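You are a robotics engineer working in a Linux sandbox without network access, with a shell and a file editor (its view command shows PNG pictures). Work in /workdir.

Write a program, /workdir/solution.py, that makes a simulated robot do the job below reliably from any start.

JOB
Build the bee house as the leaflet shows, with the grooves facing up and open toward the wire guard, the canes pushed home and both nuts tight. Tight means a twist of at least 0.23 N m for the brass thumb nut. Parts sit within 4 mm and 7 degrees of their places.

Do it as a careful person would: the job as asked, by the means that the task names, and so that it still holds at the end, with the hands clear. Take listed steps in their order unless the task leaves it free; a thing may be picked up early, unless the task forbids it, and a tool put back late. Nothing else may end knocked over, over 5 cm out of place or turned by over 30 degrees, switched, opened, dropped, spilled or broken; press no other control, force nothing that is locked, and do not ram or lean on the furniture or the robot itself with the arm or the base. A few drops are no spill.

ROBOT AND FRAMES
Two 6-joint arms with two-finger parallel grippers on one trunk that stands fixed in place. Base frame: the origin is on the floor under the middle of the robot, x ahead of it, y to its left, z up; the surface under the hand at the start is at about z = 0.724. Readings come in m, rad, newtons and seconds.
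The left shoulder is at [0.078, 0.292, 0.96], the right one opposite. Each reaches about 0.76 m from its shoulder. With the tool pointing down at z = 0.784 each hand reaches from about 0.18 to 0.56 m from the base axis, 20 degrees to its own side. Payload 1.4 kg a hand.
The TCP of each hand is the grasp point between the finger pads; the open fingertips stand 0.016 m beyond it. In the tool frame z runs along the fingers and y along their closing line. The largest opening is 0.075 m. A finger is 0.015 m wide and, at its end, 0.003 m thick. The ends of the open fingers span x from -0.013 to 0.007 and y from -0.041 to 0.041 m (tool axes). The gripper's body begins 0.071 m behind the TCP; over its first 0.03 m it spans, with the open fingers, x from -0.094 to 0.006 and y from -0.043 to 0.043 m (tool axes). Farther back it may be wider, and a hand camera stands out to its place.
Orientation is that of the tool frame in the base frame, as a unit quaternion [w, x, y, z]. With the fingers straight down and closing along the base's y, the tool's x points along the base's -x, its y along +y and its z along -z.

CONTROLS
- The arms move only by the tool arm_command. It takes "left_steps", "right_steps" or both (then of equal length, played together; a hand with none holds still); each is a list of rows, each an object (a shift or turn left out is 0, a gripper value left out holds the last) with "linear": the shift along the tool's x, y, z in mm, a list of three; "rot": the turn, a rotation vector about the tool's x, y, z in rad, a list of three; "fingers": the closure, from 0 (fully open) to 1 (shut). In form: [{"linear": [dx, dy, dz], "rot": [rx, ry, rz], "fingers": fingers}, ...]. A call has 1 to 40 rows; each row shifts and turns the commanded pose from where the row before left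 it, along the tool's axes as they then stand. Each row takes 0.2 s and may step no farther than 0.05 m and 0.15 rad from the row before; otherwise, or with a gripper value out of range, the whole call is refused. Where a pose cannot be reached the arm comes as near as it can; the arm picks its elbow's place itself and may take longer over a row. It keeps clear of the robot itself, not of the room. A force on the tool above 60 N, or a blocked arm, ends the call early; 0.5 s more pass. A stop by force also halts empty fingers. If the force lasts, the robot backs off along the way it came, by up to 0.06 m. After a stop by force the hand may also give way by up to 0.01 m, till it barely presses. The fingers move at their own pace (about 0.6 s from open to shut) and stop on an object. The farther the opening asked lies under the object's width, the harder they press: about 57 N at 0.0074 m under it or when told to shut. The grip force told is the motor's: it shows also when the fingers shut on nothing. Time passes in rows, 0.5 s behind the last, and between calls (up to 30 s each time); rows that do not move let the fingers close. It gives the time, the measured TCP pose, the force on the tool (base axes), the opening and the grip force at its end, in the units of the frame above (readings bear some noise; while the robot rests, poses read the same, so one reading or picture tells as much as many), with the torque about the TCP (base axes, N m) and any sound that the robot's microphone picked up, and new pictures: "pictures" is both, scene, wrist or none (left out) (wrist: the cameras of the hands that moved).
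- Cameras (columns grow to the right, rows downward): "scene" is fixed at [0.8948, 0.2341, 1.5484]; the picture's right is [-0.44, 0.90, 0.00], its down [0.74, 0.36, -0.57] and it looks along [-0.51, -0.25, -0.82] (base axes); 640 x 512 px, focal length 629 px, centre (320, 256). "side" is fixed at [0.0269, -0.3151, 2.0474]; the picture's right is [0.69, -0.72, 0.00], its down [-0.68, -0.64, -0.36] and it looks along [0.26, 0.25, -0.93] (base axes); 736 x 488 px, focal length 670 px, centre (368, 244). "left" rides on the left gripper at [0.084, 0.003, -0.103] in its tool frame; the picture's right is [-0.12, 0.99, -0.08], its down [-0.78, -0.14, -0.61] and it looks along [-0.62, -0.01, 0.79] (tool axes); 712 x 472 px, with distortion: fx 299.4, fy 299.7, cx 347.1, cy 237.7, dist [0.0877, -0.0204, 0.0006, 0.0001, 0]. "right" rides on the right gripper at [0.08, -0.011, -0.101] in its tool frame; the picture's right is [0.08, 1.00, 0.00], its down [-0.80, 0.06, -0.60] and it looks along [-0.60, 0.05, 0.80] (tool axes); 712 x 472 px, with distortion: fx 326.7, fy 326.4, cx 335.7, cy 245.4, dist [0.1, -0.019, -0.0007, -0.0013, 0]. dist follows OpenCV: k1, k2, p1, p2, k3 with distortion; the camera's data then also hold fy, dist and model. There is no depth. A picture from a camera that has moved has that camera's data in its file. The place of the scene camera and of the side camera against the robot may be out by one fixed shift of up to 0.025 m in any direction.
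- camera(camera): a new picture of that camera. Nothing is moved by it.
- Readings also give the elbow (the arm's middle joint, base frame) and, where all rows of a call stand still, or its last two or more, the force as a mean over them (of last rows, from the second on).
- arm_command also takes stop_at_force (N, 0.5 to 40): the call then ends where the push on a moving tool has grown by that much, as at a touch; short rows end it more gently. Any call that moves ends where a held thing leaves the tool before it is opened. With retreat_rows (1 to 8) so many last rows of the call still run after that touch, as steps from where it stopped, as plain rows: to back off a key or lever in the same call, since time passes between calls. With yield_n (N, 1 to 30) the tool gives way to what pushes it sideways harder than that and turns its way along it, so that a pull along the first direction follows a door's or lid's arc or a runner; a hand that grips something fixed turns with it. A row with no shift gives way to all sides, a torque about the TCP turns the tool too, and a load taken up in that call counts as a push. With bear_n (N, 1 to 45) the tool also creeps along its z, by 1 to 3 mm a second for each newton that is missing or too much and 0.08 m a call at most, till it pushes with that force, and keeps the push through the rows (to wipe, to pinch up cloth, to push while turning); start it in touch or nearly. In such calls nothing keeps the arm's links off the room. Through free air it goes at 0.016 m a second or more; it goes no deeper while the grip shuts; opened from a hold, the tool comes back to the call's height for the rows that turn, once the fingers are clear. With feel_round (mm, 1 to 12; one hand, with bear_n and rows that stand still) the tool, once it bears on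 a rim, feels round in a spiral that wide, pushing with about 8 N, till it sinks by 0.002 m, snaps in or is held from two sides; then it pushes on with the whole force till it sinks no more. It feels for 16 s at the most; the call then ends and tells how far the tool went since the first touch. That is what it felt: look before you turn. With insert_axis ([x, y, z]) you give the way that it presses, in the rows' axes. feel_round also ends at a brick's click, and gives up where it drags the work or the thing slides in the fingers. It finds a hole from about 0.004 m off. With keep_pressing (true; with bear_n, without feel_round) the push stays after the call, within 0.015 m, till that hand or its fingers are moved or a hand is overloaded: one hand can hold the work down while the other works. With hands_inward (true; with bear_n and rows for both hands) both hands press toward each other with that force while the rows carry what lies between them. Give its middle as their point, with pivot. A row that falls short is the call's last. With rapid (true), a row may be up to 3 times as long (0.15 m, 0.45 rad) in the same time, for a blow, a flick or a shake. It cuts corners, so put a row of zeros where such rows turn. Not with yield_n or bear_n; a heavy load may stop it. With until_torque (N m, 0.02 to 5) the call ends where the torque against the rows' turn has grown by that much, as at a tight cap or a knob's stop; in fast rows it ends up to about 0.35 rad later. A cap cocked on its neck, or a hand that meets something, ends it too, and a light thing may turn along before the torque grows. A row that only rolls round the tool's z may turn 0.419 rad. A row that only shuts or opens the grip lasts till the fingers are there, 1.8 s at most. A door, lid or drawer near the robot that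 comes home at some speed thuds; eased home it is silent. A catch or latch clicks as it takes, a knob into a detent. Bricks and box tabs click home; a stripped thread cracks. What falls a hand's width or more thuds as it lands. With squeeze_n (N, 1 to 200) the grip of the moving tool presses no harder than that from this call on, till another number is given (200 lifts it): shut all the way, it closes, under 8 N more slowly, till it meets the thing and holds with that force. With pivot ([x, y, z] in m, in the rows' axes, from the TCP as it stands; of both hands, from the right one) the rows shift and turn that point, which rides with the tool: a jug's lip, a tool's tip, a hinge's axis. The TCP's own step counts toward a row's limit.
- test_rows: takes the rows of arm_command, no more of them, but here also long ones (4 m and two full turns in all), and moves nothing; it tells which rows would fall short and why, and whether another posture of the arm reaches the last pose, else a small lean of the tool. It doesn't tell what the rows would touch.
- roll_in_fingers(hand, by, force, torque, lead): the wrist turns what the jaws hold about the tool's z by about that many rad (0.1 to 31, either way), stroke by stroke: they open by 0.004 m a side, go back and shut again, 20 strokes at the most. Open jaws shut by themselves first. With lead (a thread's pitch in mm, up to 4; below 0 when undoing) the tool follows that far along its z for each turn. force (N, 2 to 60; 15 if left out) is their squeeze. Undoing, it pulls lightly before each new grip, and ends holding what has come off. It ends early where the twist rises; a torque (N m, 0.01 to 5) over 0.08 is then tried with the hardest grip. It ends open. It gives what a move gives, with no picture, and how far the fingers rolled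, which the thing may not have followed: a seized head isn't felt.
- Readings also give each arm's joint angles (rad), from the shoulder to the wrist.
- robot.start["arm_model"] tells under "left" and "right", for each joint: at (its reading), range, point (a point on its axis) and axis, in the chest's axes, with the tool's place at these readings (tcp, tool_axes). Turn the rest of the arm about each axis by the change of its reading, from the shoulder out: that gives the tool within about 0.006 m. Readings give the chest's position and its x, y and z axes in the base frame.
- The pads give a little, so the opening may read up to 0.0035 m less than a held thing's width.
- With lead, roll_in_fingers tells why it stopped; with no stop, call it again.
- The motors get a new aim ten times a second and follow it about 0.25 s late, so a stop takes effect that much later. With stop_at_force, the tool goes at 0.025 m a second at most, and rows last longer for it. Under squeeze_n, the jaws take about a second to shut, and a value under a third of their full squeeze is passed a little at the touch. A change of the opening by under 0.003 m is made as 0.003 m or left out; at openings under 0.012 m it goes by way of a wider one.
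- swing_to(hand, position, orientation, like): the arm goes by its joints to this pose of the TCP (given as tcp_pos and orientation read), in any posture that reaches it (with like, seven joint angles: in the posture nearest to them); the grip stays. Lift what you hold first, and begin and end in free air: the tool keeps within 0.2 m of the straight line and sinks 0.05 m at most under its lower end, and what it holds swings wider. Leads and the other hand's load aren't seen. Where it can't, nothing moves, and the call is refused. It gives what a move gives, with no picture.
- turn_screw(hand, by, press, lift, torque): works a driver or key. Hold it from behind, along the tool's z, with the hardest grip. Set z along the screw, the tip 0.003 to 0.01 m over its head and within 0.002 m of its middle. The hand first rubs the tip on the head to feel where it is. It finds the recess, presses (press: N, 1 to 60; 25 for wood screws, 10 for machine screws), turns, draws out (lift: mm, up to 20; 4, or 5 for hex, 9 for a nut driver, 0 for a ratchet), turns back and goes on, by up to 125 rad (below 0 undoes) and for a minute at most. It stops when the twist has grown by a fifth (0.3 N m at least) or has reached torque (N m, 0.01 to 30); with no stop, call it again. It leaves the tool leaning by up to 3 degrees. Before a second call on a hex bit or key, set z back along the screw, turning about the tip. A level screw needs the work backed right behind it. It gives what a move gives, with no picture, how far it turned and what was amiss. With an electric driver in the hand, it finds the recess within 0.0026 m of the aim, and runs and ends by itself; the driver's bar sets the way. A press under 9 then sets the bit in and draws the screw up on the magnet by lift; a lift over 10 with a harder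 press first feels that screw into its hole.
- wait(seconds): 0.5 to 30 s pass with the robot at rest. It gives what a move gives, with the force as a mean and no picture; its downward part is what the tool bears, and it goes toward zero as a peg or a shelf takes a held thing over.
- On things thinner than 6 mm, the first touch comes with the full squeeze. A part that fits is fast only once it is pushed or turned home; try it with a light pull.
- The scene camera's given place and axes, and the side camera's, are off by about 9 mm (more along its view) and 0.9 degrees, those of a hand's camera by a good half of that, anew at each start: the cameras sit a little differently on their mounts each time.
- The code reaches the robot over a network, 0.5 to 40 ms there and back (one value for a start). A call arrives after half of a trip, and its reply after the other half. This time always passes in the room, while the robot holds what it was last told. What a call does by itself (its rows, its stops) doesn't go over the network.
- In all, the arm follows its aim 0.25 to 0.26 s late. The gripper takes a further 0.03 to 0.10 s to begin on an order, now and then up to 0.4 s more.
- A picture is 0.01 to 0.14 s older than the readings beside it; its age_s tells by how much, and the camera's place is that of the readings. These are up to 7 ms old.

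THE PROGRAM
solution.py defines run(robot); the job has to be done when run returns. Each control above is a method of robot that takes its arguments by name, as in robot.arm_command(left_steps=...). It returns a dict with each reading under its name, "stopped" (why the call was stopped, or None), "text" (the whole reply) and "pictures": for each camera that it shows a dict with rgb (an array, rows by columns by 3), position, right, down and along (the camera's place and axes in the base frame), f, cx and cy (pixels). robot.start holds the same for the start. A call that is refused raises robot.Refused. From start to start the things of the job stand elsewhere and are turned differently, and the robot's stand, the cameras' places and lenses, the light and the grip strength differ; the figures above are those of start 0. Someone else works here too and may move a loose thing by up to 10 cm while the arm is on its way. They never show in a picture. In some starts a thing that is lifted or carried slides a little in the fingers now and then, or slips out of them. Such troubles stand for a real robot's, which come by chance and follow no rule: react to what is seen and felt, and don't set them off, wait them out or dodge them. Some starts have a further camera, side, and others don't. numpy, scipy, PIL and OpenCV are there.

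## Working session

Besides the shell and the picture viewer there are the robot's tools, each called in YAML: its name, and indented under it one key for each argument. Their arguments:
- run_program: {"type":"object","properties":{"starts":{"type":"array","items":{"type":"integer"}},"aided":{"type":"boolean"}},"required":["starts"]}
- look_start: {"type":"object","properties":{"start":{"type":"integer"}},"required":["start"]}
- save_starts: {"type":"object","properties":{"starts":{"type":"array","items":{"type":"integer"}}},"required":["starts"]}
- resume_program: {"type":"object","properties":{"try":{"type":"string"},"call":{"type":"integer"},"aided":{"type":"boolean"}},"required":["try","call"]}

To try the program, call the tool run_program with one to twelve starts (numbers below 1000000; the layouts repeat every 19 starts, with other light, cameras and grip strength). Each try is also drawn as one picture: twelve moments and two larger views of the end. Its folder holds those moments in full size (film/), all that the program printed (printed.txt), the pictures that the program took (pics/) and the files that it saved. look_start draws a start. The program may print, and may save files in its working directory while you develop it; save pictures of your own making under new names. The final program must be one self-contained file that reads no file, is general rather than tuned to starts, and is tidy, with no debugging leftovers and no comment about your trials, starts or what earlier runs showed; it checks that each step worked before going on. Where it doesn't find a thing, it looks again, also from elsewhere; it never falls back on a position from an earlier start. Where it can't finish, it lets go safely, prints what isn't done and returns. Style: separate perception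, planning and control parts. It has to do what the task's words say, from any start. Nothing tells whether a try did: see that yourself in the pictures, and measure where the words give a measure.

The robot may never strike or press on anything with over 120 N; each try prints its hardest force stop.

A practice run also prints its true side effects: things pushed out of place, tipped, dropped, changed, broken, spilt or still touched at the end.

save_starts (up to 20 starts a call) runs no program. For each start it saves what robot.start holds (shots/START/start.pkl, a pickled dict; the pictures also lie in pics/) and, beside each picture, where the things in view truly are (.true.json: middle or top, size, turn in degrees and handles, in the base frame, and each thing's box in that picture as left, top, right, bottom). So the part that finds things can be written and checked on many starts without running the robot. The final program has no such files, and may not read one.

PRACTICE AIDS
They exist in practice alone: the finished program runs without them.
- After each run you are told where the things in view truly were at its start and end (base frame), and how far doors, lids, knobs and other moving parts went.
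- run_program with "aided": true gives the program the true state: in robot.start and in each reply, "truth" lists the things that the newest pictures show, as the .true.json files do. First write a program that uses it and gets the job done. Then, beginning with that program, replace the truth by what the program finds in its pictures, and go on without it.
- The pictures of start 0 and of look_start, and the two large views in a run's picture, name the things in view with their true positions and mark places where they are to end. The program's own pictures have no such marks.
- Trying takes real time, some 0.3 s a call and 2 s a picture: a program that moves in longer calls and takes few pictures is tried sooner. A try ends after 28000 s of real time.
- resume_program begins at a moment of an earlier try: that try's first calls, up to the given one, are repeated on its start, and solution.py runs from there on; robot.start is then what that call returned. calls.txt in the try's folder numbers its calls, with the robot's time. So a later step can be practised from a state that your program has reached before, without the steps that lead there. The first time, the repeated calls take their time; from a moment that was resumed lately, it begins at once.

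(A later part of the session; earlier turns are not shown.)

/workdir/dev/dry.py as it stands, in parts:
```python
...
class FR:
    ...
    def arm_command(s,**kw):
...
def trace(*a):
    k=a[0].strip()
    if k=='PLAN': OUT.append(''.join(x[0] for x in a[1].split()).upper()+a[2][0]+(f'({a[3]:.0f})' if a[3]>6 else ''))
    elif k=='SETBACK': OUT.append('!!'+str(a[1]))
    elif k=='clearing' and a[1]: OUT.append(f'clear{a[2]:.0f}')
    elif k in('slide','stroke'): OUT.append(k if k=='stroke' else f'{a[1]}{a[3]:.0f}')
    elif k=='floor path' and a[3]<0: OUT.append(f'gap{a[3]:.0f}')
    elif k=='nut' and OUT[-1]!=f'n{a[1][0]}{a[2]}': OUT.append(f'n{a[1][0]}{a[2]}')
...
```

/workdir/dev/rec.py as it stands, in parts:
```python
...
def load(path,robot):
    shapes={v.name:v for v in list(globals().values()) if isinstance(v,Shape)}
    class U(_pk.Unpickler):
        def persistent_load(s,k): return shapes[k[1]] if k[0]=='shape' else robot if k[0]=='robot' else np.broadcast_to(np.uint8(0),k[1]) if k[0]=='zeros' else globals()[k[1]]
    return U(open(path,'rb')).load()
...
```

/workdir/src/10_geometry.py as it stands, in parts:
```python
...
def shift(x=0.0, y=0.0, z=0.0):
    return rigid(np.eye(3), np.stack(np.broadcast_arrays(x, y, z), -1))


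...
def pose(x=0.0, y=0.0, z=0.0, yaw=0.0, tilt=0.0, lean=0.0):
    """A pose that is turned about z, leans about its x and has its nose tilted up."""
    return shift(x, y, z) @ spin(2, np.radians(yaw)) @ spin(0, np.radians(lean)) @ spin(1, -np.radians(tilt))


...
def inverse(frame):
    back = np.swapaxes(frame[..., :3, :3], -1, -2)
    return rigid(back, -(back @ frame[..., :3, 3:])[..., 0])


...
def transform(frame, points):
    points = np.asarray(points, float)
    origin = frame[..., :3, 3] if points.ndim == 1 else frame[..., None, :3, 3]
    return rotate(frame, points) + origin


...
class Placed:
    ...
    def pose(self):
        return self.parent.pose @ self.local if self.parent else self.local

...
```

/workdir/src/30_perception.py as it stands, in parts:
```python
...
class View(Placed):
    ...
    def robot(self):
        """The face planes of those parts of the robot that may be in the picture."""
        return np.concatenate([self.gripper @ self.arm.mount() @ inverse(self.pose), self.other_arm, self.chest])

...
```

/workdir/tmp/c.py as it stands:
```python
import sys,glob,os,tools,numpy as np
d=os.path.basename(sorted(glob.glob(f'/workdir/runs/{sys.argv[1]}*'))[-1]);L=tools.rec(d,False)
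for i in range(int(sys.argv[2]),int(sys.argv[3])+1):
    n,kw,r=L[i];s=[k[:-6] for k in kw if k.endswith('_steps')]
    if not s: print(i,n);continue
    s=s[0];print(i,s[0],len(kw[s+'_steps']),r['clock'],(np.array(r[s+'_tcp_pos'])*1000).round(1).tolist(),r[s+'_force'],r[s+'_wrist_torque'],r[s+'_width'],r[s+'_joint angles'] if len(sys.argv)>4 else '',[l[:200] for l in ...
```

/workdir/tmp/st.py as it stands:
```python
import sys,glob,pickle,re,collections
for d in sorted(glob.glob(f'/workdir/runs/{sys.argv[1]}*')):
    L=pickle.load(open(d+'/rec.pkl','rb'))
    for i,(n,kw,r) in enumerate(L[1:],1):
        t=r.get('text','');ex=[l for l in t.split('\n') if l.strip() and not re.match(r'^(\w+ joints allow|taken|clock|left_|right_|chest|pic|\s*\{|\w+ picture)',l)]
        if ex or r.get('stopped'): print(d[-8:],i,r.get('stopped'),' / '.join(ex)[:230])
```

View /workdir/tmp/a.png

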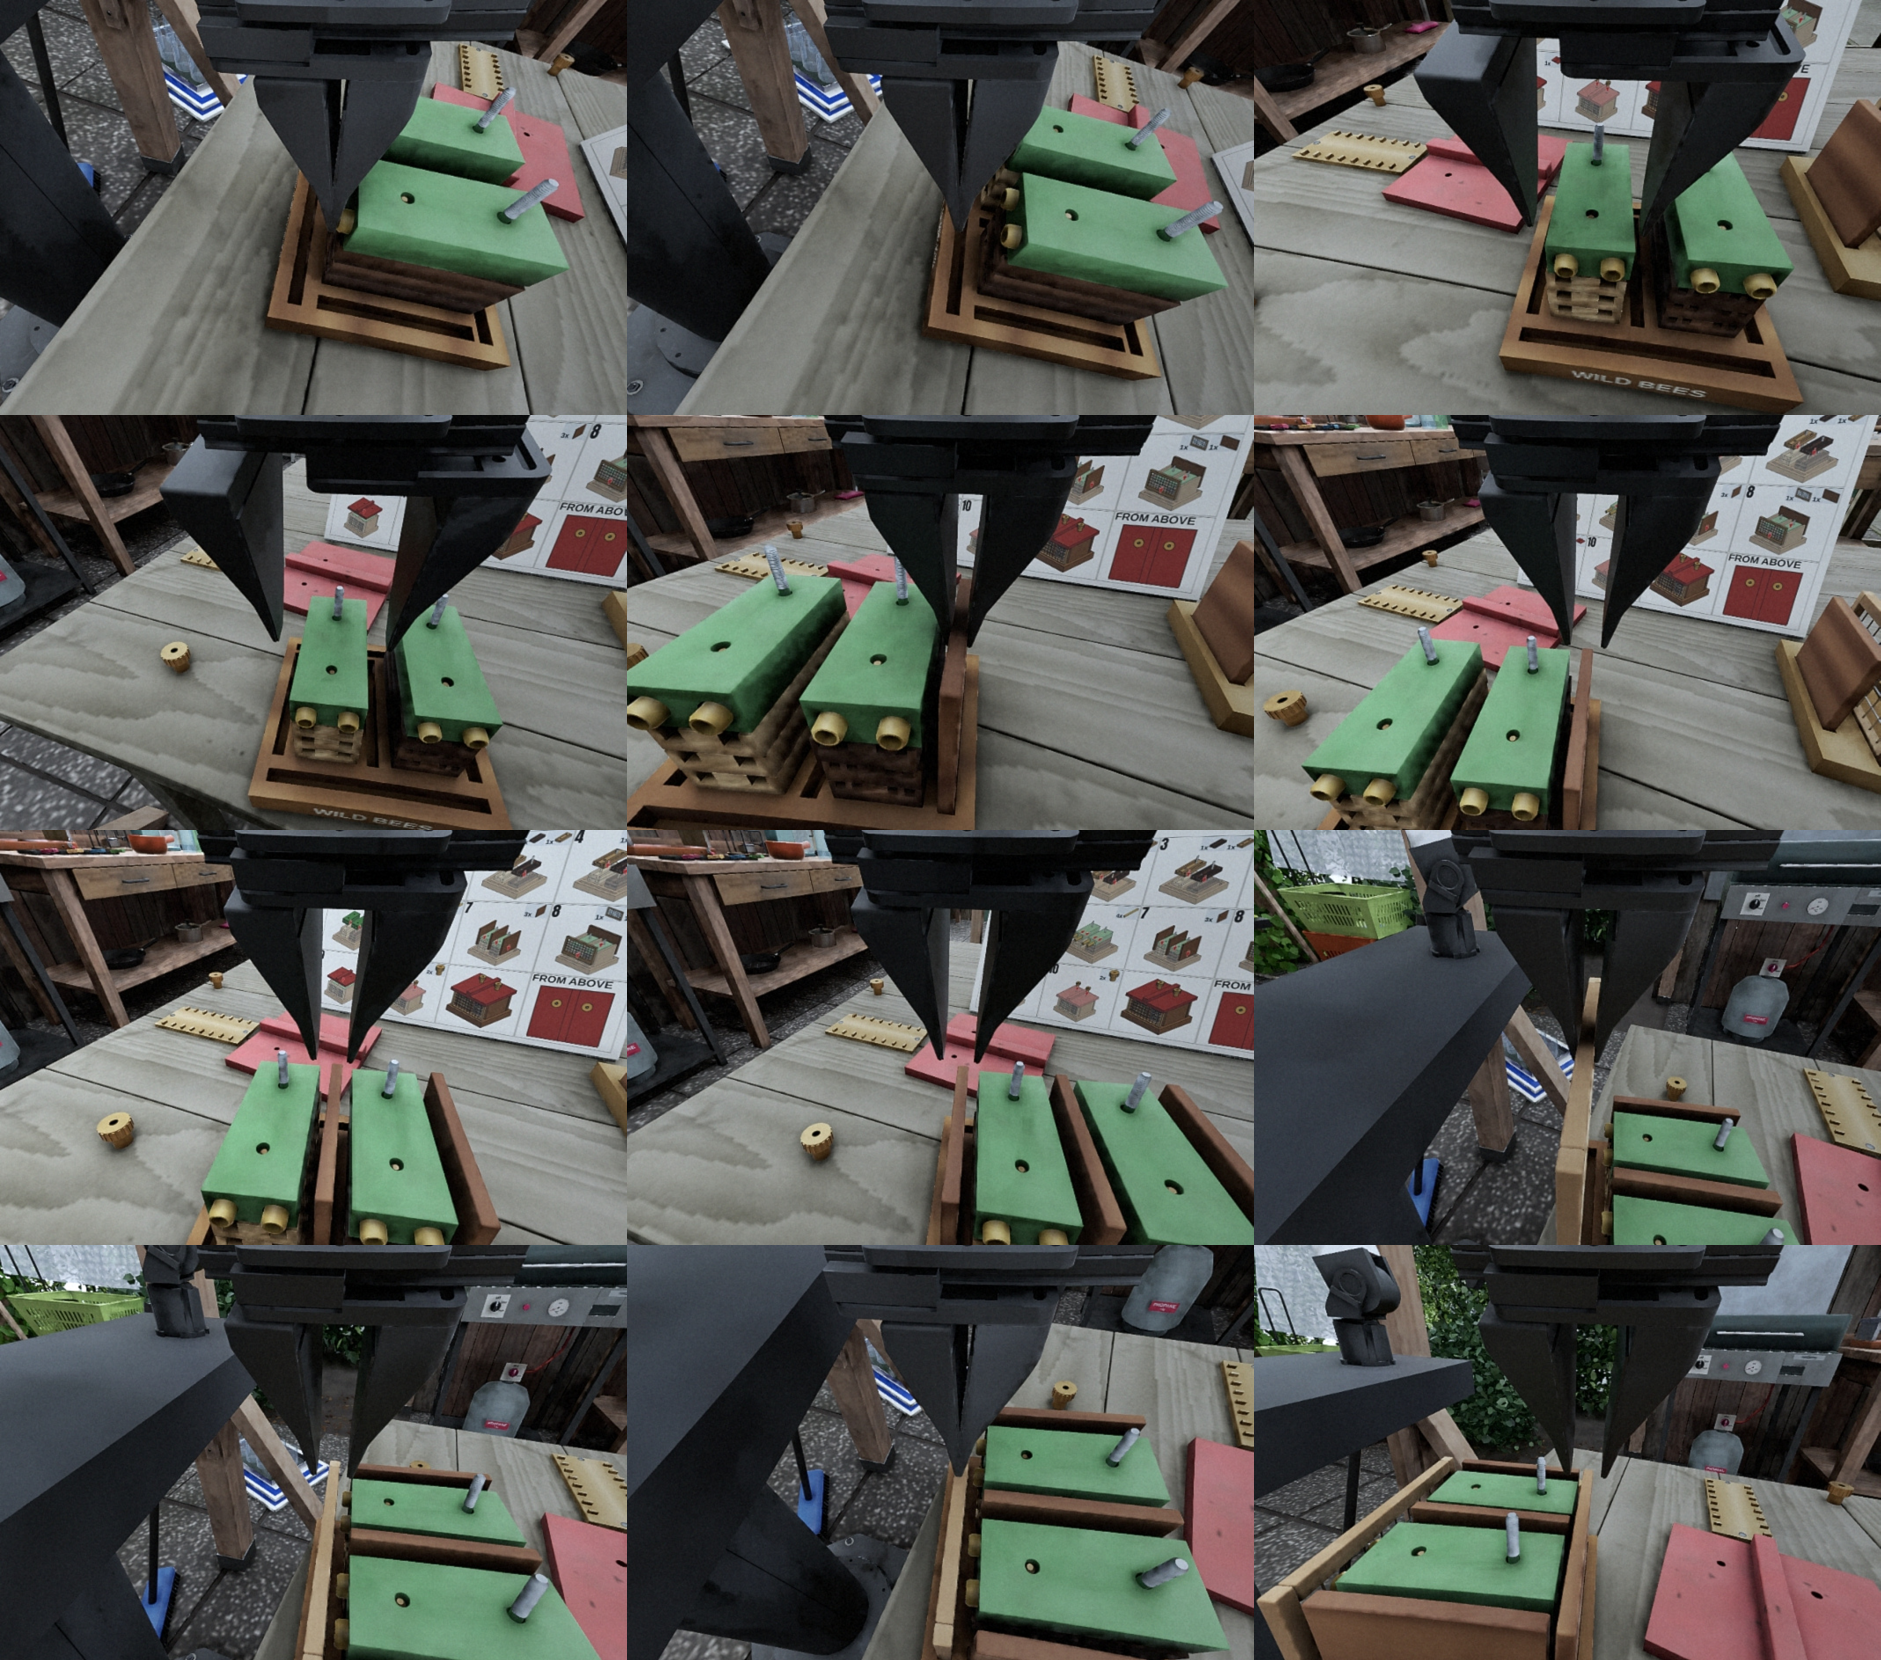

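```bash
cd /workdir && ./tr 063_start156 | grep -v "worth\|trim\|look" | awk '$1>=259' | cut -c1-130; cat src/60_hand.py
```

```text
259    placed 0.76 [-0.12 0.08 -0.02 -0.11 0.18 -0.19]
259 PLAN roof right 1.74 [583.4 27.2 70.6] [-11.9 -0.00 50.0]
261    at grip [0.98 0.08 0.01]
262    width 17.50
265    hover [-0.43 -1.4 -4.1 0.45 0.38 -0.39] grasp [-11.8 -0.78 32.6 -0.53 50.0 0.18]
267    before [-1.00 -0.18 -1.8 -0.12 -0.02 -0.05]
269    fed 0 0.25 [-0.42 -0.59 0.00] [-0.40 0.80 -1.9]
270    release -0.50 0.51 [-0.51 0.25 0.00] [0.20 0.20 -1.7]
273    placed 0.79 [-0.17 -0.55 0.11 0.08 -0.12 0.01]
273 PLAN nut left 0.54 [411.2 168.4 0.22] [0.00 60.0 0.00]
275    at grip [0.26 0.31 0.54]
276    width 21.90
280    hover [-0.01 0.82 -2.2 0.24 -0.22 -0.04] grasp [0.04 -0.56 27.9 60.3 -0.01 0.23]
282    before [-1.2 1.2 -2.0 0.19 -0.22 0.46]
284    fed 0 1.20 [0.21 0.16 0.00] [-0.40 0.60 1.0]
285    release -0.50 0.21 [0.51 0.58 0.00] [0.60 0.20 2.8]
288    placed 0.84 [-0.20 0.01 0.20 0.02 -0.36 0.15]
288 PLAN nut left 15.99 [760.3 226.4 0.01] [-7.0 -20.0 56.0]
290    at grip [-0.14 1.0 -0.83]
291    width 21.30
296 PLAN nut right 1.01 [498.7 -44.2 -78.1] [0.00 -0.00 0.00]
299    at grip [0.11 -0.56 0.37]
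300    width 21.90
303    hover [1.2 -2.5 0.75 -0.32 0.02 -0.32] grasp [-1.1 0.88 27.3 -60.1 -0.20 -0.07]
305    before [-1.5 -0.84 -0.87 0.16 -0.14 -0.09]
307    fed 0 0.65 [-0.28 -0.34 0.00] [-0.20 -0.40 0.20]
308    release -0.50 -0.22 [0.29 -1.4 0.00] [-1.2 -0.10 0.00]
311    placed 0.81 [0.01 -0.06 0.04 -0.03 0.06 0.13]
315   nut right 30 5.87 [-0.71 -0.57 0.38] [371.1 -17.8 -0.89]
317    turned False 29 0.02 [0.70 0.30 2.6]
320   nut right 30 4.99 [0.21 1.8 1.6] [371.7 -19.1 -1.6]
322    turned False 29 0.04 [2.1 1.8 3.3]
325   nut right 30 4.43 [-0.29 -0.37 1.4] [371.8 -19.2 -1.5]
327    turned False 29 0.05 [1.0 1.1 4.0]
330   nut right 30 3.87 [-0.16 0.44 1.2] [371.9 -19.5 -1.4]
332    turned False 29 0.06 [2.0 1.1 4.6]
335   nut right 30 3.17 [0.35 -0.21 1.3] [371.8 -19.6 -1.4]
337    turned False 29 0.04 [3.7 2.5 2.5]
340   nut right 30 2.55 [0.34 0.56 1.6] [372.1 -19.8 -1.7]
342    turned False 29 0.03 [0.30 0.90 3.6]
345   nut right 30 1.94 [-0.81 -0.59 1.7] [372.2 -20.2 -1.8]
347    turned False 29 -0.01 [3.8 3.4 3.6]
350   nut right 30 1.32 [-0.10 -0.78 0.49] [371.9 -20.3 -1.9]
352    turned False 29 -0.01 [0.40 0.90 3.7]
355   nut right 30 0.60 [-0.83 0.97 0.73] [371.9 -20.5 -2.0]
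357    turned True 1 0.02 [-2.7 -1.7 13.2]
358    turned True 4 0.07 [-1.7 -0.50 13.6]
359    turned True 7 0.03 [1.2 1.4 14.3]
360    turned True 10 0.02 [-2.0 0.80 15.8]
361    turned True 13 0.04 [-2.3 -1.2 13.9]
362    turned True 16 0.03 [1.5 1.4 15.0]
363    turned True 19 0.03 [-0.90 0.00 12.2]
364    turned True 22 0.04 [0.50 0.30 13.5]
365    turned True 25 0.02 [-0.50 0.10 12.8]
366    turned True 28 -0.02 [-1.0 -0.10 12.2]
367    turned True 29 -0.01 [-0.20 0.20 12.8]
370   nut right 30 -0.27 [0.82 0.75 1.3] [371.7 -21.0 -2.2]
372    turned True 1 0.03 [-0.60 1.0 14.0]
373    turned True 4 0.05 [-2.5 -2.3 15.0]
374    turned True 7 0.04 [-2.2 -1.9 14.3]
375    turned True 10 0.12 [0.40 0.90 14.2]
376    turned True 11 0.17 [-3.3 -2.7 13.1]
377    turned True 12 0.07 [-3.8 -1.9 14.0]
378    turned True 15 0.27 [0.30 1.1 15.8]
379    turned True 16 0.33 [-0.80 -0.10 12.6]
380    turned True 17 0.33 [-2.0 -0.50 12.3]
381    turned True 18 0.41 [1.0 1.4 14.1]
388   nut left 30 5.90 [-0.05 -0.21 0.67] [370.9 -19.0 -1.9]
390    turned False 29 0.06 [0.90 -1.8 0.70]
393   nut left 30 5.57 [1.9 1.5 2.1] [369.9 -19.2 -2.1]
395    turned False 29 0.03 [1.7 -3.5 3.5]
398   nut left 30 5.20 [-0.01 -0.56 1.4] [369.6 -19.3 -2.2]
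400    turned False 29 0.04 [0.20 0.00 3.1]
403   nut left 30 4.86 [0.72 -0.92 1.4] [369.4 -19.2 -2.2]
405    turned False 29 0.02 [0.40 -0.20 0.50]
408   nut left 30 4.29 [0.13 -0.47 2.5] [369.3 -19.4 -2.0]
410    turned False 29 0.01 [0.40 0.00 4.0]
413   nut left 30 3.89 [0.10 -1.2 1.4] [369.2 -19.4 -2.0]
415    turned False 29 -0.02 [0.80 -0.50 2.8]
418   nut left 30 3.49 [0.11 -0.89 1.5] [369.2 -19.5 -1.9]
420    turned False 29 0.02 [0.00 1.0 1.6]
423   nut left 30 3.20 [0.98 -1.4 0.53] [368.8 -19.8 -1.8]
425    turned False 29 0.00 [2.0 -1.2 3.7]
428   nut left 30 2.57 [-1.1 -1.6 1.3] [368.9 -19.7 -1.9]
430    turned True 1 0.06 [-2.1 1.4 13.6]
431    turned True 4 0.06 [-2.8 1.6 14.3]
432    turned True 7 0.09 [-0.10 -0.10 14.7]
433    turned True 10 0.03 [-2.3 1.9 14.2]
434    turned True 13 0.04 [-1.4 1.3 14.4]
435    turned True 16 0.01 [1.6 -0.10 15.0]
436    turned True 19 0.04 [1.0 -1.4 14.6]
437    turned True 22 0.01 [1.3 0.40 14.4]
438    turned True 25 0.04 [1.4 0.50 14.4]
439    turned True 28 0.02 [0.80 -0.70 13.2]
440    turned True 29 0.03 [1.3 -0.90 11.4]
443   nut left 30 2.13 [0.82 -0.45 0.31] [368.6 -19.8 -1.6]
445    turned True 1 0.07 [-2.3 2.3 12.4]
446    turned True 4 0.02 [-1.9 2.1 13.8]
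447    turned True 7 0.07 [-1.6 1.4 13.8]
448    turned True 10 0.02 [0.50 0.00 14.0]
449    turned True 13 0.15 [1.5 0.00 14.8]
450    turned True 14 0.32 [-1.5 1.9 14.1]
451    turned True 15 0.40 [1.1 -1.1 15.8]
458   nut right 30 0.40 [-1.2 1.0 -0.14] [369.8 -20.6 -0.71]
460    turned True 1 0.44 [-1.5 -3.2 14.3]


# =============================================================================
# Control: the hands
# =============================================================================

class Hand:
    """One arm with its gripper: turns paths of the true tool pose into rows, and keeps the readings."""

    FRICTION = np.array([0.003, 0.007, 0.002, 0.0005, 0.0035, 0.002])
    STIFFNESS = np.array([80.0, 80, 80, 10, 10, 10])

    def __init__(self, robot, side):
        self.robot, self.side = robot, side
        self.arm = Kinematics(side)
        self.held, self.held_width, self.drift = None, 0.0, np.eye(4)
        self.lead = np.zeros(6)
        self.read(robot.start)
        self.aim = self.wanted = self.reading
        self.arm.bracket = inverse(self.reading) @ camera_pose(robot.start["pictures"][side])
        self.view = View(robot.start["pictures"][side], self.arm, self.joints, self.width)

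    def read(self, reply):
        side = self.side
        turn = Rotation.from_quat(reply[side + "_orientation"], scalar_first=True)
        self.reading = rigid(turn.as_matrix(), 1000 * np.array(reply[side + "_tcp_pos"]))
        self.joints = self.arm.nominal_joints(self.reading)
        self.width = 1000 * reply[side + "_width"]
        self.force, self.torque = np.array(reply[side + "_force"]), reply[side + "_wrist_torque"][2]
        self.picture = (reply.get("pictures") or {}).get(side)
        self.stopped = reply.get("stopped") or "hand out of reach" in reply.get("text", "")
        if self.stopped:
            self.aim = self.reading

    @property
    def pose(self):
        return self.drift @ self.arm.tool(self.joints)

    @property
    def load(self):
        return placed(self.held.local, self.held.shape.solids) if self.held else NO_SOLIDS

    @property
    def solids(self):
        return arm_solids(self.arm, self.joints, self.pose, self.width)

    def joints_for(self, tools):
        return self.arm.joints(inverse(self.drift) @ tools)

    def paced(self, joints, speed):
        """A path of joint angles cut into the steps of single rows, with a gentle start and end."""
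        tools = self.arm.nominal_tool(joints)
        steps = untwist(inverse(tools[:-1]) @ tools[1:])
        distance = np.r_[0, np.cumsum(np.maximum(norm(steps[:, :3]), 330 * norm(steps[:, 3:])) + 1e-6)]
        clock = np.linspace(0, 1, int(7.5 * distance[-1] / speed) + 3)
        eased = distance[-1] * clock ** 2 * (3 - 2 * clock)
        return np.column_stack([np.interp(eased, distance, angles) for angles in joints.T])

    def pressing(self, joints, force):
        """The aims for the soft joints at which the fingertips push with a force."""
        return joints + self.arm.torques(joints, force) / self.STIFFNESS

    def rows(self, path):
        """Rows along a path of joint angles, leading each joint by what its friction and the load hold back."""
        rows, self.wanted = [], self.arm.nominal_tool(path[-1])
        for before, after in itertools.pairwise(self.pressing(path, Z * (self.held.shape.weight if self.held else 0))):
            self.lead = np.clip(self.lead + 4 * (after - before), -self.FRICTION, self.FRICTION)
            target = self.arm.nominal_tool(after + self.lead)
            step = untwist(inverse(self.aim) @ target)
            count = int(max(norm(step[:3]) / 49, norm(step[3:]) / 0.148)) + 1
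            for aim in self.aim @ twist(np.outer(np.arange(1, count + 1) / count, step)):
                step = untwist(inverse(self.aim) @ aim)
                rows.append({"linear": step[:3].tolist(), "rot": step[3:].tolist()})
                self.aim = twist(untwist(aim))
        return rows

    def command(self, rows, picture=False, **options):
        for start in range(0, len(rows), 40):
            last = start + 40 >= len(rows)
            self.read(self.robot.arm_command(**{self.side + "_steps": rows[start:start + 40]},
                                             pictures="wrist" if picture and last else "none", **options))
            if self.stopped:
                raise Setback(f"the {self.side} hand was held up")

    def play(self, joints, speed=None, width=None, **options):
        """Moves along a path of joint angles; without a speed, each of its steps takes one row."""
        rows = self.rows(self.paced(joints, speed) if speed else joints) + [{"linear": [0, 0, 0]}]
        if width is not None:
            rows[0]["fingers"] = 1 - width / OPEN
        self.command(rows, **options)

    def trim(self):
        """Learns from how far off the hand has come to rest after a move through free air."""
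        miss = untwist(inverse(self.wanted) @ self.reading)
        self.aim = self.aim @ twist(miss * np.clip(norm(miss[:3]) / 10, 0.35, 1))
        trace("    trim", self.side[0], (self.reading - self.wanted)[:3, 3], np.degrees(miss[3:]))

    def fly(self, joints, width, **options):
        self.drift = np.eye(4)
        self.play(joints, 220, width, **options)
        self.trim()

    def glide(self, *tools, speed=80, force=(0, 0, 0), **options):
        """Moves the tool along straight lines through these poses, pushing on what it touches with a force."""
        way = np.concatenate([straight(*pair) for pair in itertools.pairwise([self.pose, *tools])])
        self.play(np.r_[[self.joints], self.pressing(self.joints_for(way), force)], speed, **options)

    def set_width(self, width, **options):
        self.command([{"fingers": float(np.clip(1 - width / OPEN, 0, 1))}], **options)
```

```bash
cd /workdir && ./py tmp/c.py 063_start156 451 466 j; ./tr 063_start156 | tail -12; ls runs/063_start156 | grep "^k04[56]"; python3 tmp/st.py 063
```

```text
451 l 3 1254.1 [384.0, 24.5, 868.3] [1.1, -1.1, 15.8] [0.19, 0.0, 0.4] 0.022 [0.71, 0.923, 0.0, 0.942, 1.332, 1.578, -0.037] []
452 l 3 1255.2 [384.6, 25.1, 869.3] [-2.0, 2.1, -0.5] [0.07, -0.1, -0.04] 0.022 [0.71, 0.923, 0.0, 0.935, 1.339, 1.58, -0.035] []
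453 l 1 1256.2 [383.9, 24.0, 869.5] [-0.8, 0.9, 0.3] [-0.02, -0.01, -0.03] 0.035 [0.709, 0.923, 0.0, 0.937, 1.337, 1.571, -0.035] []
454 l 16 1259.9 [383.6, 23.4, 865.0] [-1.9, 1.9, -0.7] [-0.02, 0.01, -0.01] 0.035 [0.613, 0.653, 0.0, 1.414, 1.134, 1.58, 1.897] []
455 l 6 1261.7 [385.9, 24.9, 900.0] [-0.5, 0.4, -1.2] [-0.01, 0.01, 0.0] 0.035 [0.609, 0.627, 0.0, 1.314, 1.262, 1.585, 1.902] []
456 l 17 1265.8 [214.9, 339.8, 991.2] [1.0, 0.0, 0.1] [0.03, -0.02, 0.03] 0.035 [-0.185, -0.211, 0.0, 1.981, 1.428, 1.597, -0.147] []
457 r 32 1273.0 [378.9, -61.5, 899.9] [-2.3, -1.3, -0.5] [0.02, 0.01, -0.04] 0.0403 [0.731, 0.513, 0.0, 1.489, 1.201, 1.532, -1.899] []
458 r 6 1275.0 [380.4, -62.3, 861.5] [0.1, -0.1, 0.8] [0.01, 0.01, 0.0] 0.0403 [0.733, 0.548, 0.0, 1.593, 1.054, 1.548, -1.902] []
459 r 1 1276.1 [380.5, -62.3, 861.0] [-0.5, -1.2, 1.7] [0.28, -0.1, 0.07] 0.0219 [0.735, 0.548, 0.0, 1.597, 1.051, 1.55, -1.901] []
460 r 3 1277.3 [380.2, -61.2, 860.1] [-1.5, -3.2, 14.3] [0.15, 0.18, 0.44] 0.0219 [0.738, 0.572, 0.0, 1.562, 1.066, 1.546, -1.799] []
461 r 3 1278.4 [381.2, -61.0, 861.2] [-0.6, -1.4, 2.5] [0.28, -0.2, 0.03] 0.0219 [0.738, 0.571, 0.0, 1.562, 1.065, 1.548, -1.799] []
462 r 1 1279.3 [381.1, -60.8, 861.1] [0.4, -1.0, 0.6] [-0.01, -0.01, 0.01] 0.035 [0.738, 0.571, 0.0, 1.562, 1.065, 1.546, -1.799] []
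463 r 2 1280.3 [380.7, -64.2, 861.4] [-1.5, -0.7, -1.3] [0.01, -0.03, -0.04] 0.035 [0.728, 0.541, 0.0, 1.606, 1.047, 1.545, -1.904] []
464 r 6 1282.0 [382.0, -62.4, 896.9] [0.1, -0.5, 0.0] [-0.02, -0.01, 0.01] 0.035 [0.731, 0.51, 0.0, 1.51, 1.169, 1.55, -1.901] []
465 r 32 1289.2 [219.8, -335.1, 989.2] [-0.5, -0.1, -0.2] [0.0, -0.04, -0.01] 0.035 [-0.19, -0.197, 0.0, 1.976, 1.419, 1.553, -0.169] []
451    turned True 15 0.40 [1.1 -1.1 15.8]
454     trim l [-0.92 -1.3 0.00] [-0.21 0.29 0.16]
456     trim l [-1.0 -0.56 1.2] [-0.21 -0.41 -0.59]
457     trim r [-1.4 0.63 -1.7] [-0.21 -0.56 0.12]
457     worth 1529.90
457     look r [-0.84 0.67 0.98] *flor:0.76/90 roof:0.79/271 nuut:0.77/54 nuut:0.79/55 loll:0.37/8
458     worth 1795.70
458     look r [-1.1 0.68 0.73] *flor:0.72/89 *nuut:0.66/58 roof:0.77/250 nuut:0.77/52 loll:0.51/15
458   nut right 30 0.40 [-1.2 1.0 -0.14] [369.8 -20.6 -0.71]
460    turned True 1 0.44 [-1.5 -3.2 14.3]
463     trim r [-0.82 -0.88 -0.19] [0.16 -0.13 -0.07]
465     trim r [0.46 -0.26 0.20] [0.28 -0.47 -0.04]
k0454_left.jpg
k0457_right.jpg
k0458_right.jpg
k0463_right.jpg
start153 141 stopped in row 5 (left hand): the held thing left the tool; the commanded pose is now the measured one stopped in row 5 (left hand): the held thing left the tool; the commanded pose is now the measured one
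start153 276 stopped in row 5 (right hand): the held thing left the tool; the commanded pose is now the measured one stopped in row 5 (right hand): the held thing left the tool; the commanded pose is now the measured one
start156 48 stopped in row 5 (right hand): the held thing left the tool; the commanded pose is now the measured one stopped in row 5 (right hand): the held thing left the tool; the commanded pose is now the measured one
start157 495 stopped in row 31 (right hand): the held thing left the tool; the commanded pose is now the measured one stopped in row 31 (right hand): the held thing left the tool; the commanded pose is now the measured one
start158 157 stopped in row 5 (left hand): the held thing left the tool; the commanded pose is now the measured one stopped in row 5 (left hand): the held thing left the tool; the commanded pose is now the measured one
start158 365 stopped in row 5 (left hand): the held thing left the tool; the commanded pose is now the measured one stopped in row 5 (left hand): the held thing left the tool; the commanded pose is now the measured one
start158 370 None left hand out of reach, approached as far as the arm can: row 20 (row 20: the arm would meet the robot's body; short by 0.008 m and 0.0 rad)Traceback (most recent call last):
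  File "/workdir/tmp/c.py", line 4, in <module>
    n,kw,r=L[i];s=[k[:-6] for k in kw if k.endswith('_steps')]
           ~^^^
IndexError: list index out of range
```

```bash
cd /workdir && ./ov 063_start156 0.62 k0454_left k0457_right k0458_right k0463_right; ls runs/063_start156/film; ./py tmp/c.py 063_start157 486 505 j
```

```text
00_0s.png
01_58s.png
02_99s.png
03_146s.png
04_204s.png
05_286s.png
06_464s.png
07_637s.png
08_830s.png
09_976s.png
10_1141s.png
11_1289s.png
486 l 3 1378.0 [390.4, 13.7, 860.8] [-3.6, 2.2, 12.4] [-0.31, -0.6, 0.46] 0.0217 [0.621, 0.733, 0.0, 1.293, 1.103, 1.585, 1.33] []
487 l 3 1379.1 [390.8, 13.2, 863.2] [-0.8, 2.9, 3.3] [-0.36, -0.23, 0.11] 0.0217 [0.62, 0.73, 0.0, 1.292, 1.105, 1.58, 1.332] []
488 l 1 1380.5 [391.4, 13.4, 863.6] [0.8, -1.2, -0.6] [0.0, 0.0, -0.01] 0.0347 [0.618, 0.73, 0.0, 1.292, 1.103, 1.58, 1.33] []
489 l 6 1382.2 [389.6, 11.0, 861.9] [1.3, -0.2, 0.0] [0.0, -0.02, -0.01] 0.0347 [0.63, 0.62, 0.0, 1.485, 1.019, 1.574, 1.984] []
490 l 6 1383.9 [388.9, 13.4, 896.0] [-0.5, 1.0, -0.9] [0.0, 0.02, -0.04] 0.0347 [0.628, 0.578, 0.0, 1.412, 1.134, 1.581, 1.991] []
491 l 18 1388.3 [230.3, 341.3, 988.8] [0.4, -0.7, -0.2] [0.03, -0.01, 0.0] 0.0347 [-0.168, -0.22, 0.0, 1.983, 1.363, 1.592, -0.197] []
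492 r 32 1395.5 [385.7, -53.2, 894.5] [-1.2, -1.4, 0.2] [-0.01, -0.02, 0.03] 0.0399 [0.716, 0.543, 0.0, 1.459, 1.192, 1.489, -1.953] []
493 r 6 1397.4 [388.8, -54.0, 855.1] [-1.2, -1.1, -0.5] [0.0, 0.02, 0.03] 0.0399 [0.71, 0.586, 0.0, 1.553, 1.049, 1.494, -1.955] []
494 r 1 1399.5 [389.4, -53.7, 851.9] [-2.7, -1.8, 0.3] [0.2, -0.09, 0.03] 0.022 [0.709, 0.592, 0.0, 1.559, 1.038, 1.492, -1.958] []
495 r 31 1406.6 [388.5, -71.2, 857.0] [0.2, 0.2, 0.1] [-0.01, 0.01, -0.02] 0.0 [0.499, 0.586, 0.0, 1.56, 1.08, 1.559, 1.89] ['stopped in row 31 (right hand): the held thing left the tool; the commanded pose is now the measured one']
496 r 40 1415.3 [385.4, -67.3, 896.8] [-1.2, -2.1, -0.5] [0.0, 0.01, 0.01] 0.04 [0.696, 0.538, 0.0, 1.459, 1.178, 1.492, -1.66] []
497 r 9 1417.7 [390.2, -50.4, 897.9] [-0.1, 0.0, 0.7] [0.03, 0.01, 0.03] 0.04 [0.712, 0.539, 0.0, 1.452, 1.18, 1.485, -1.955] []
498 r 7 1419.8 [390.6, -52.8, 853.8] [-1.6, -0.8, 0.7] [0.0, 0.03, -0.03] 0.04 [0.71, 0.595, 0.0, 1.543, 1.051, 1.494, -1.953] []
499 r 1 1420.9 [390.6, -52.8, 852.7] [-0.1, -0.1, 1.7] [0.2, -0.12, 0.0] 0.022 [0.709, 0.597, 0.0, 1.546, 1.045, 1.492, -1.955] []
500 r 3 1422.0 [389.1, -52.3, 851.1] [-1.4, -2.8, 14.5] [0.0, 0.06, 0.45] 0.022 [0.714, 0.614, 0.0, 1.524, 1.054, 1.489, -1.859] []
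501 r 3 1423.2 [390.1, -51.5, 852.6] [-1.6, -2.8, 3.3] [0.63, -0.42, 0.07] 0.022 [0.716, 0.613, 0.0, 1.52, 1.056, 1.492, -1.857] []
502 r 1 1424.1 [390.2, -51.4, 852.1] [0.4, -0.3, 0.5] [-0.01, 0.0, 0.02] 0.035 [0.716, 0.613, 0.0, 1.524, 1.051, 1.492, -1.857] []
503 r 2 1425.0 [391.2, -52.7, 852.4] [0.2, 0.9, -0.4] [0.01, -0.01, 0.0] 0.035 [0.709, 0.599, 0.0, 1.546, 1.044, 1.491, -1.955] []
504 r 6 1426.7 [391.8, -54.3, 887.8] [0.2, -0.4, -0.2] [0.01, 0.0, 0.0] 0.035 [0.707, 0.552, 0.0, 1.475, 1.155, 1.499, -1.962] []
505 r 32 1433.9 [167.6, -331.4, 988.5] [0.5, -0.4, 0.1] [0.0, 0.02, -0.01] 0.035 [-0.264, -0.417, 0.0, 2.124, 1.475, 1.513, -0.276] []
```

View /workdir/tmp/a.png

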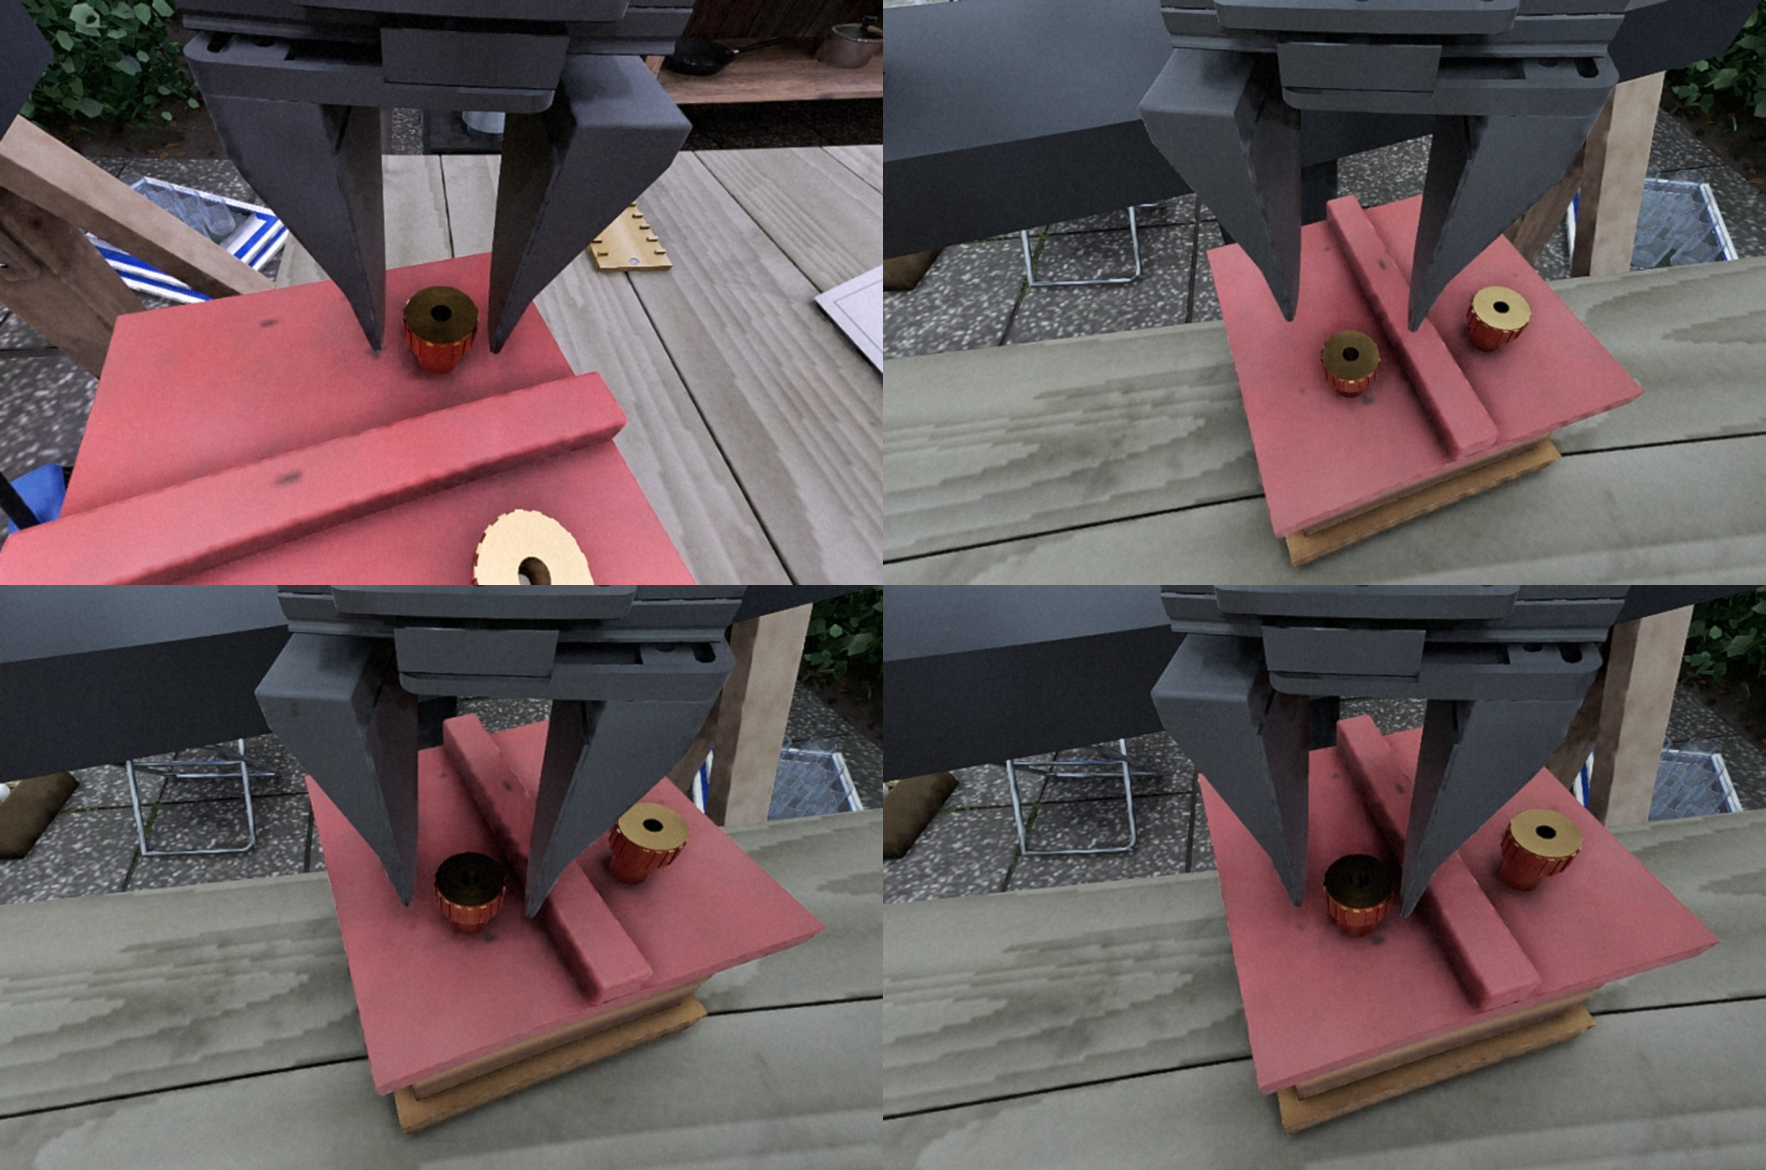

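```bash
cd /workdir && cat dev/rec.py; grep -n "def rec" -A14 tools.py; python3 - <<'P'
import json,glob
f=glob.glob('/workdir/shots/0/pics/*scene*.true.json')[0]
for t in json.load(open(f))['things'][:40]: print({k:v for k,v in t.items() if k not in('box',)})
P
./tr 063_start156 | grep -v "worth\|trim\|look" | head -5; ./tr 063_start156 | grep "floor path" | head -1; ./tr 063_start158 | grep -v "worth\|trim\|look" | awk '$1>=536' | cut -c1-130
```

```text
import pickle as _pk, time as _tm, os as _os, traceback as _tb
np.set_printoptions(precision=2,suppress=True,linewidth=200)
_LOG=[]
def _fmt(a):
    if isinstance(a,np.ndarray): return '['+' '.join(f'{v:.1f}' if abs(v)>=1 else f'{v:.2f}' for v in a.ravel())+']'
    if isinstance(a,(float,np.floating)): return f'{a:.2f}'
    return str(a)
def trace(*a):
    with open('trace.txt','a') as f: f.write(f'{max(len(_LOG)-1,0)} '+' '.join(map(_fmt,a))+'\n')
def trace_look(b,hands,focus,fit):
    held=[h.held for h in hands if h.held]
    trace('    look',*[x for h in hands for x in (h.side[0],(h.pose-h.arm.tool(h.joints))[:3,3])],*[f"{'*' if p in focus or p in held else ''}{p.shape.name[:2]+p.shape.name[-2:]}:{fit.quality(p):.2f}/{fit.seen[p]:.0f}" for p in fit.parts[:5]])
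    for h in hands:
        v=h.view;im=cv2.resize(v.rgb[...,::-1],None,fx=2,fy=2,interpolation=cv2.INTER_CUBIC)
        for p in fit.parts:
            e=visible_edges(p,v,face_planes(solids_of(b.room.parts,p)))
            if not len(e): continue
            px,off,tr,sh=match_edges(e,v,1.5)
            for u,o,t in zip(v.project(e['point'])*2+.5,off,tr): cv2.circle(im,tuple(int(round(a*8)) for a in u),9,(255,0,0) if abs(o)<1 and t>.4 else (0,0,255),-1,cv2.LINE_AA,3)
        cv2.imwrite(f'o{len(_LOG)-1:04d}_{h.side[0]}.jpg',im[::-1,::-1],[cv2.IMWRITE_JPEG_QUALITY,85])
class Rec:
    def __init__(s,robot):
        s._r=robot;s.start=robot.start;s.Refused=robot.Refused;s.log=_LOG;s.log.append(('start',{},s.strip(robot.start)));s.spent=0
    def strip(s,r):
        if not isinstance(r,dict): return r
        r=dict(r);P={}
        for k,v in (r.get('pictures') or {}).items():
            P[k]={a:b for a,b in v.items() if a!='rgb'};P[k]['file']=f'k{len(s.log):04d}_{k}.jpg'
            cv2.imwrite(P[k]['file'],np.asarray(v['rgb'],np.uint8)[...,::-1],[cv2.IMWRITE_JPEG_QUALITY,96,cv2.IMWRITE_JPEG_SAMPLING_FACTOR,cv2.IMWRITE_JPEG_SAMPLING_FACTOR_444])
        r['pictures']=P
        return r
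    def __getattr__(s,name):
        f=getattr(s._r,name)
        def call(**kw):
            t=_tm.time();r=f(**kw);s.spent+=_tm.time()-t;s.log.append((name,kw,s.strip(r)));return r
        return call
    def dump(s): _pk.dump(s.log,open('rec.pkl','wb'))
class _P(_pk.Pickler):
    def persistent_id(s,o):
        if isinstance(o,Shape): return ('shape',o.name)
        if isinstance(o,Rec): return ('robot','')
        if isinstance(o,type) and globals().get(o.__name__) is o and o.__module__==Shape.__module__: return ('class',o.__name__)
        if isinstance(o,np.ndarray) and o.size>100000: return ('zeros',o.shape)
def save(b,name=None):
    with open(f'state{len(_LOG)-1}.pkl','wb') as f: _P(f).dump(b)
def load(path,robot):
    shapes={v.name:v for v in list(globals().values()) if isinstance(v,Shape)}
    class U(_pk.Unpickler):
        def persistent_load(s,k): return shapes[k[1]] if k[0]=='shape' else robot if k[0]=='robot' else np.broadcast_to(np.uint8(0),k[1]) if k[0]=='zeros' else globals()[k[1]]
    return U(open(path,'rb')).load()
def run(robot):
    robot=Rec(robot);t0=_tm.time()
    try: main(robot)
    except Exception: trace(_tb.format_exc(-2));print('CRASH')
    finally: robot.dump();print('real',round(_tm.time()-t0),'in calls',round(robot.spent),'calls',len(_LOG))
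def resumed(robot,*cases):
    for run,n in cases:
        b=load(f'/workdir/runs/{run}/state{n}.pkl',robot)
        if all(norm(h.reading[:3,3]-1000*np.array(robot.start[h.side+'_tcp_pos']))<3 for h in b.hands if h.side+'_tcp_pos' in robot.start):
            b.room.__dict__.setdefault('astray',set())
            for p in b.room.parts: p.__dict__.setdefault('failed_grasps',[])
            for h in b.hands: h.__dict__.setdefault('held_width',GRASPS[h.held.shape].width if h.held else 0);h.picture=None
            trace('resumed',run,n);return b
40:def rec(run,load=True):
41-    """replies of a recorded run, with rgb filled in"""
42-    L=pickle.load(open(f'/workdir/runs/{run}/rec.pkl','rb'))
43-    for n,kw,r in L:
44-        if isinstance(r,dict):
45-            for p in (r.get('pictures') or {}).values():
46-                p['file']=f'/workdir/runs/{run}/'+p['file']
47-                if load: p['rgb']=cv2.imread(p['file'])[...,::-1].copy()
48-    return L
{'name': 'bee house floor', 'centre': [0.5, -0.059, 0.787], 'size': [0.166, 0.149, 0.126], 'yaw': -98.0, 'tilt': 0, 'foot_top_z': [0.724, 0.85]}
{'name': 'pale nest tray', 'centre': [0.316, 0.156, 0.732], 'size': [0.045, 0.1, 0.016], 'yaw': 76.0, 'tilt': 0, 'foot_top_z': [0.724, 0.74]}
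{'name': 'pale nest tray', 'centre': [0.327, -0.199, 0.732], 'size': [0.045, 0.1, 0.016], 'yaw': -89.0, 'tilt': 0, 'foot_top_z': [0.724, 0.74]}
{'name': 'pale nest tray', 'centre': [0.289, -0.282, 0.732], 'size': [0.045, 0.1, 0.016], 'yaw': 76.0, 'tilt': 0, 'foot_top_z': [0.724, 0.74]}
{'name': 'dark nest tray', 'centre': [0.363, 0.223, 0.732], 'size': [0.045, 0.1, 0.016], 'yaw': 82.0, 'tilt': 0, 'foot_top_z': [0.724, 0.74]}
{'name': 'dark nest tray', 'centre': [0.293, -0.372, 0.732], 'size': [0.045, 0.1, 0.016], 'yaw': -112.0, 'tilt': 0, 'foot_top_z': [0.724, 0.74]}
{'name': 'dark nest tray', 'centre': [0.315, -0.006, 0.732], 'size': [0.045, 0.1, 0.016], 'yaw': 48.0, 'tilt': 0, 'foot_top_z': [0.724, 0.74]}
{'name': 'cane block', 'centre': [0.321, -0.112, 0.736], 'size': [0.045, 0.1, 0.024], 'yaw': 90.0, 'tilt': 0, 'foot_top_z': [0.724, 0.748]}
{'name': 'cane block', 'centre': [0.325, 0.085, 0.736], 'size': [0.045, 0.1, 0.024], 'yaw': -110.0, 'tilt': 0, 'foot_top_z': [0.724, 0.748]}
{'name': 'bamboo cane', 'centre': [0.534, 0.351, 0.736], 'size': [0.012, 0.012, 0.1], 'yaw': -93.0, 'tilt': 90, 'foot_top_z': [0.729, 0.743]}
{'name': 'bamboo cane', 'centre': [0.532, 0.321, 0.736], 'size': [0.012, 0.012, 0.1], 'yaw': -93.0, 'tilt': 90, 'foot_top_z': [0.729, 0.743]}
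{'name': 'bamboo cane', 'centre': [0.53, 0.288, 0.736], 'size': [0.012, 0.012, 0.1], 'yaw': -93.0, 'tilt': 90, 'foot_top_z': [0.729, 0.743]}
{'name': 'bamboo cane', 'centre': [0.528, 0.256, 0.736], 'size': [0.012, 0.012, 0.1], 'yaw': -93.0, 'tilt': 90, 'foot_top_z': [0.729, 0.743]}
{'name': 'short wall', 'centre': [0.496, -0.196, 0.775], 'size': [0.1, 0.008, 0.09], 'yaw': -3.0, 'tilt': 0, 'foot_top_z': [0.73, 0.82]}
{'name': 'long wall', 'centre': [0.491, -0.28, 0.775], 'size': [0.146, 0.008, 0.09], 'yaw': -3.0, 'tilt': 0, 'foot_top_z': [0.73, 0.82]}
{'name': 'short wall', 'centre': [0.493, -0.252, 0.775], 'size': [0.1, 0.008, 0.09], 'yaw': -3.0, 'tilt': 0, 'foot_top_z': [0.73, 0.82]}
8 detect floor 1 [0.92]
8 detect loaded wall rack 1 [0.82]
8 detect leaflet stand 1 [0.94]
8 detect roof 1 [0.89]
8 detect pale tray 3 [0.91 0.90 0.80]
119 floor path 6.55 [523.5 -157.2 158.5 507.7 -155.4 138.8 507.7 -155.4 138.8 412.5 -131.3 -8.9] 8.35
536    turned True 19 0.41 [-1.2 -0.60 12.1]
543   nut right 29 1.14 [-0.87 0.05 -1.4] [374.5 3.2 4.9]
545    turned False 28 -0.03 [1.0 0.40 1.0]
548   nut right 29 0.94 [-0.39 0.51 -0.23] [374.5 3.1 4.8]
550    turned True 1 0.17 [-1.9 -1.8 13.7]
551    turned True 2 0.08 [-1.7 -1.8 12.1]
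552    turned True 5 0.30 [-1.6 0.40 12.3]
553    turned True 6 0.35 [-4.1 -1.7 12.6]
554    turned True 7 0.16 [-0.80 -0.80 13.4]
555    turned True 8 0.25 [-1.0 -0.70 12.7]
556    turned True 9 0.35 [-0.90 -0.30 14.1]
557    turned True 10 0.30 [-1.0 -0.50 12.4]
558    turned True 11 0.11 [-2.6 -1.5 10.7]
559    turned True 14 0.24 [-2.1 -2.0 10.7]
560    turned True 15 0.12 [0.50 1.5 12.6]
561    turned True 16 0.29 [0.20 0.30 12.0]
564   nut right 29 0.76 [0.71 -0.18 0.18] [374.6 2.7 4.7]
566    turned True 1 0.26 [-0.80 -1.1 12.3]
567    turned True 2 0.24 [-0.40 -0.30 12.9]
568    turned True 3 0.17 [-0.50 -1.4 12.5]
569    turned True 4 0.13 [-1.2 -1.6 13.0]
570    turned True 5 0.33 [-0.90 -0.50 13.8]
571    turned True 6 0.44 [-2.0 0.80 13.1]
```

```bash
cd /workdir && cat > dev/e17.py <<'P'
def canes(truth):
    fl=[t for t in truth if t['name']=='bee house floor'];C=[t for t in truth if t['name']=='bamboo cane']
    if not fl: return [t['centre'] for t in C]
    f=fl[0];F=pose(*1000*np.array(f['centre']),f['yaw']+90)@shift(3.5)
    return f['centre'],f['yaw'],sorted((round(float(p[1])),round(float(p[0]),1)) for p in (transform(inverse(F),1000*np.array(t['centre'])) for t in C))
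def main(robot):
    L=_pk.load(open('/workdir/runs/063_start156/rec.pkl','rb'))
    for i in range(260,len(L)):
        n,kw,r0=L[i];kw=dict(kw)
        if n!='arm_command': continue
        kw['pictures']='none';r=robot.arm_command(**kw)
        other='left' if 'right_steps' in kw else 'right';side='right' if other=='left' else 'left'
        rows=kw[side+'_steps']
        if len(rows)>6 or 'fingers' in rows[0] or i%3==0:
            c=robot.camera(camera=other);T=c['truth'];T=T['things'] if isinstance(T,dict) else T
            trace(i,side,len(rows),round(r[side+'_width']*1000),r[side+'_wrist_torque'][2],np.round(1000*(np.array(r[side+'_tcp_pos'])-r0[side+'_tcp_pos']),1),canes(T))
P
./mk e17
```

```text
2474 solution.py
```

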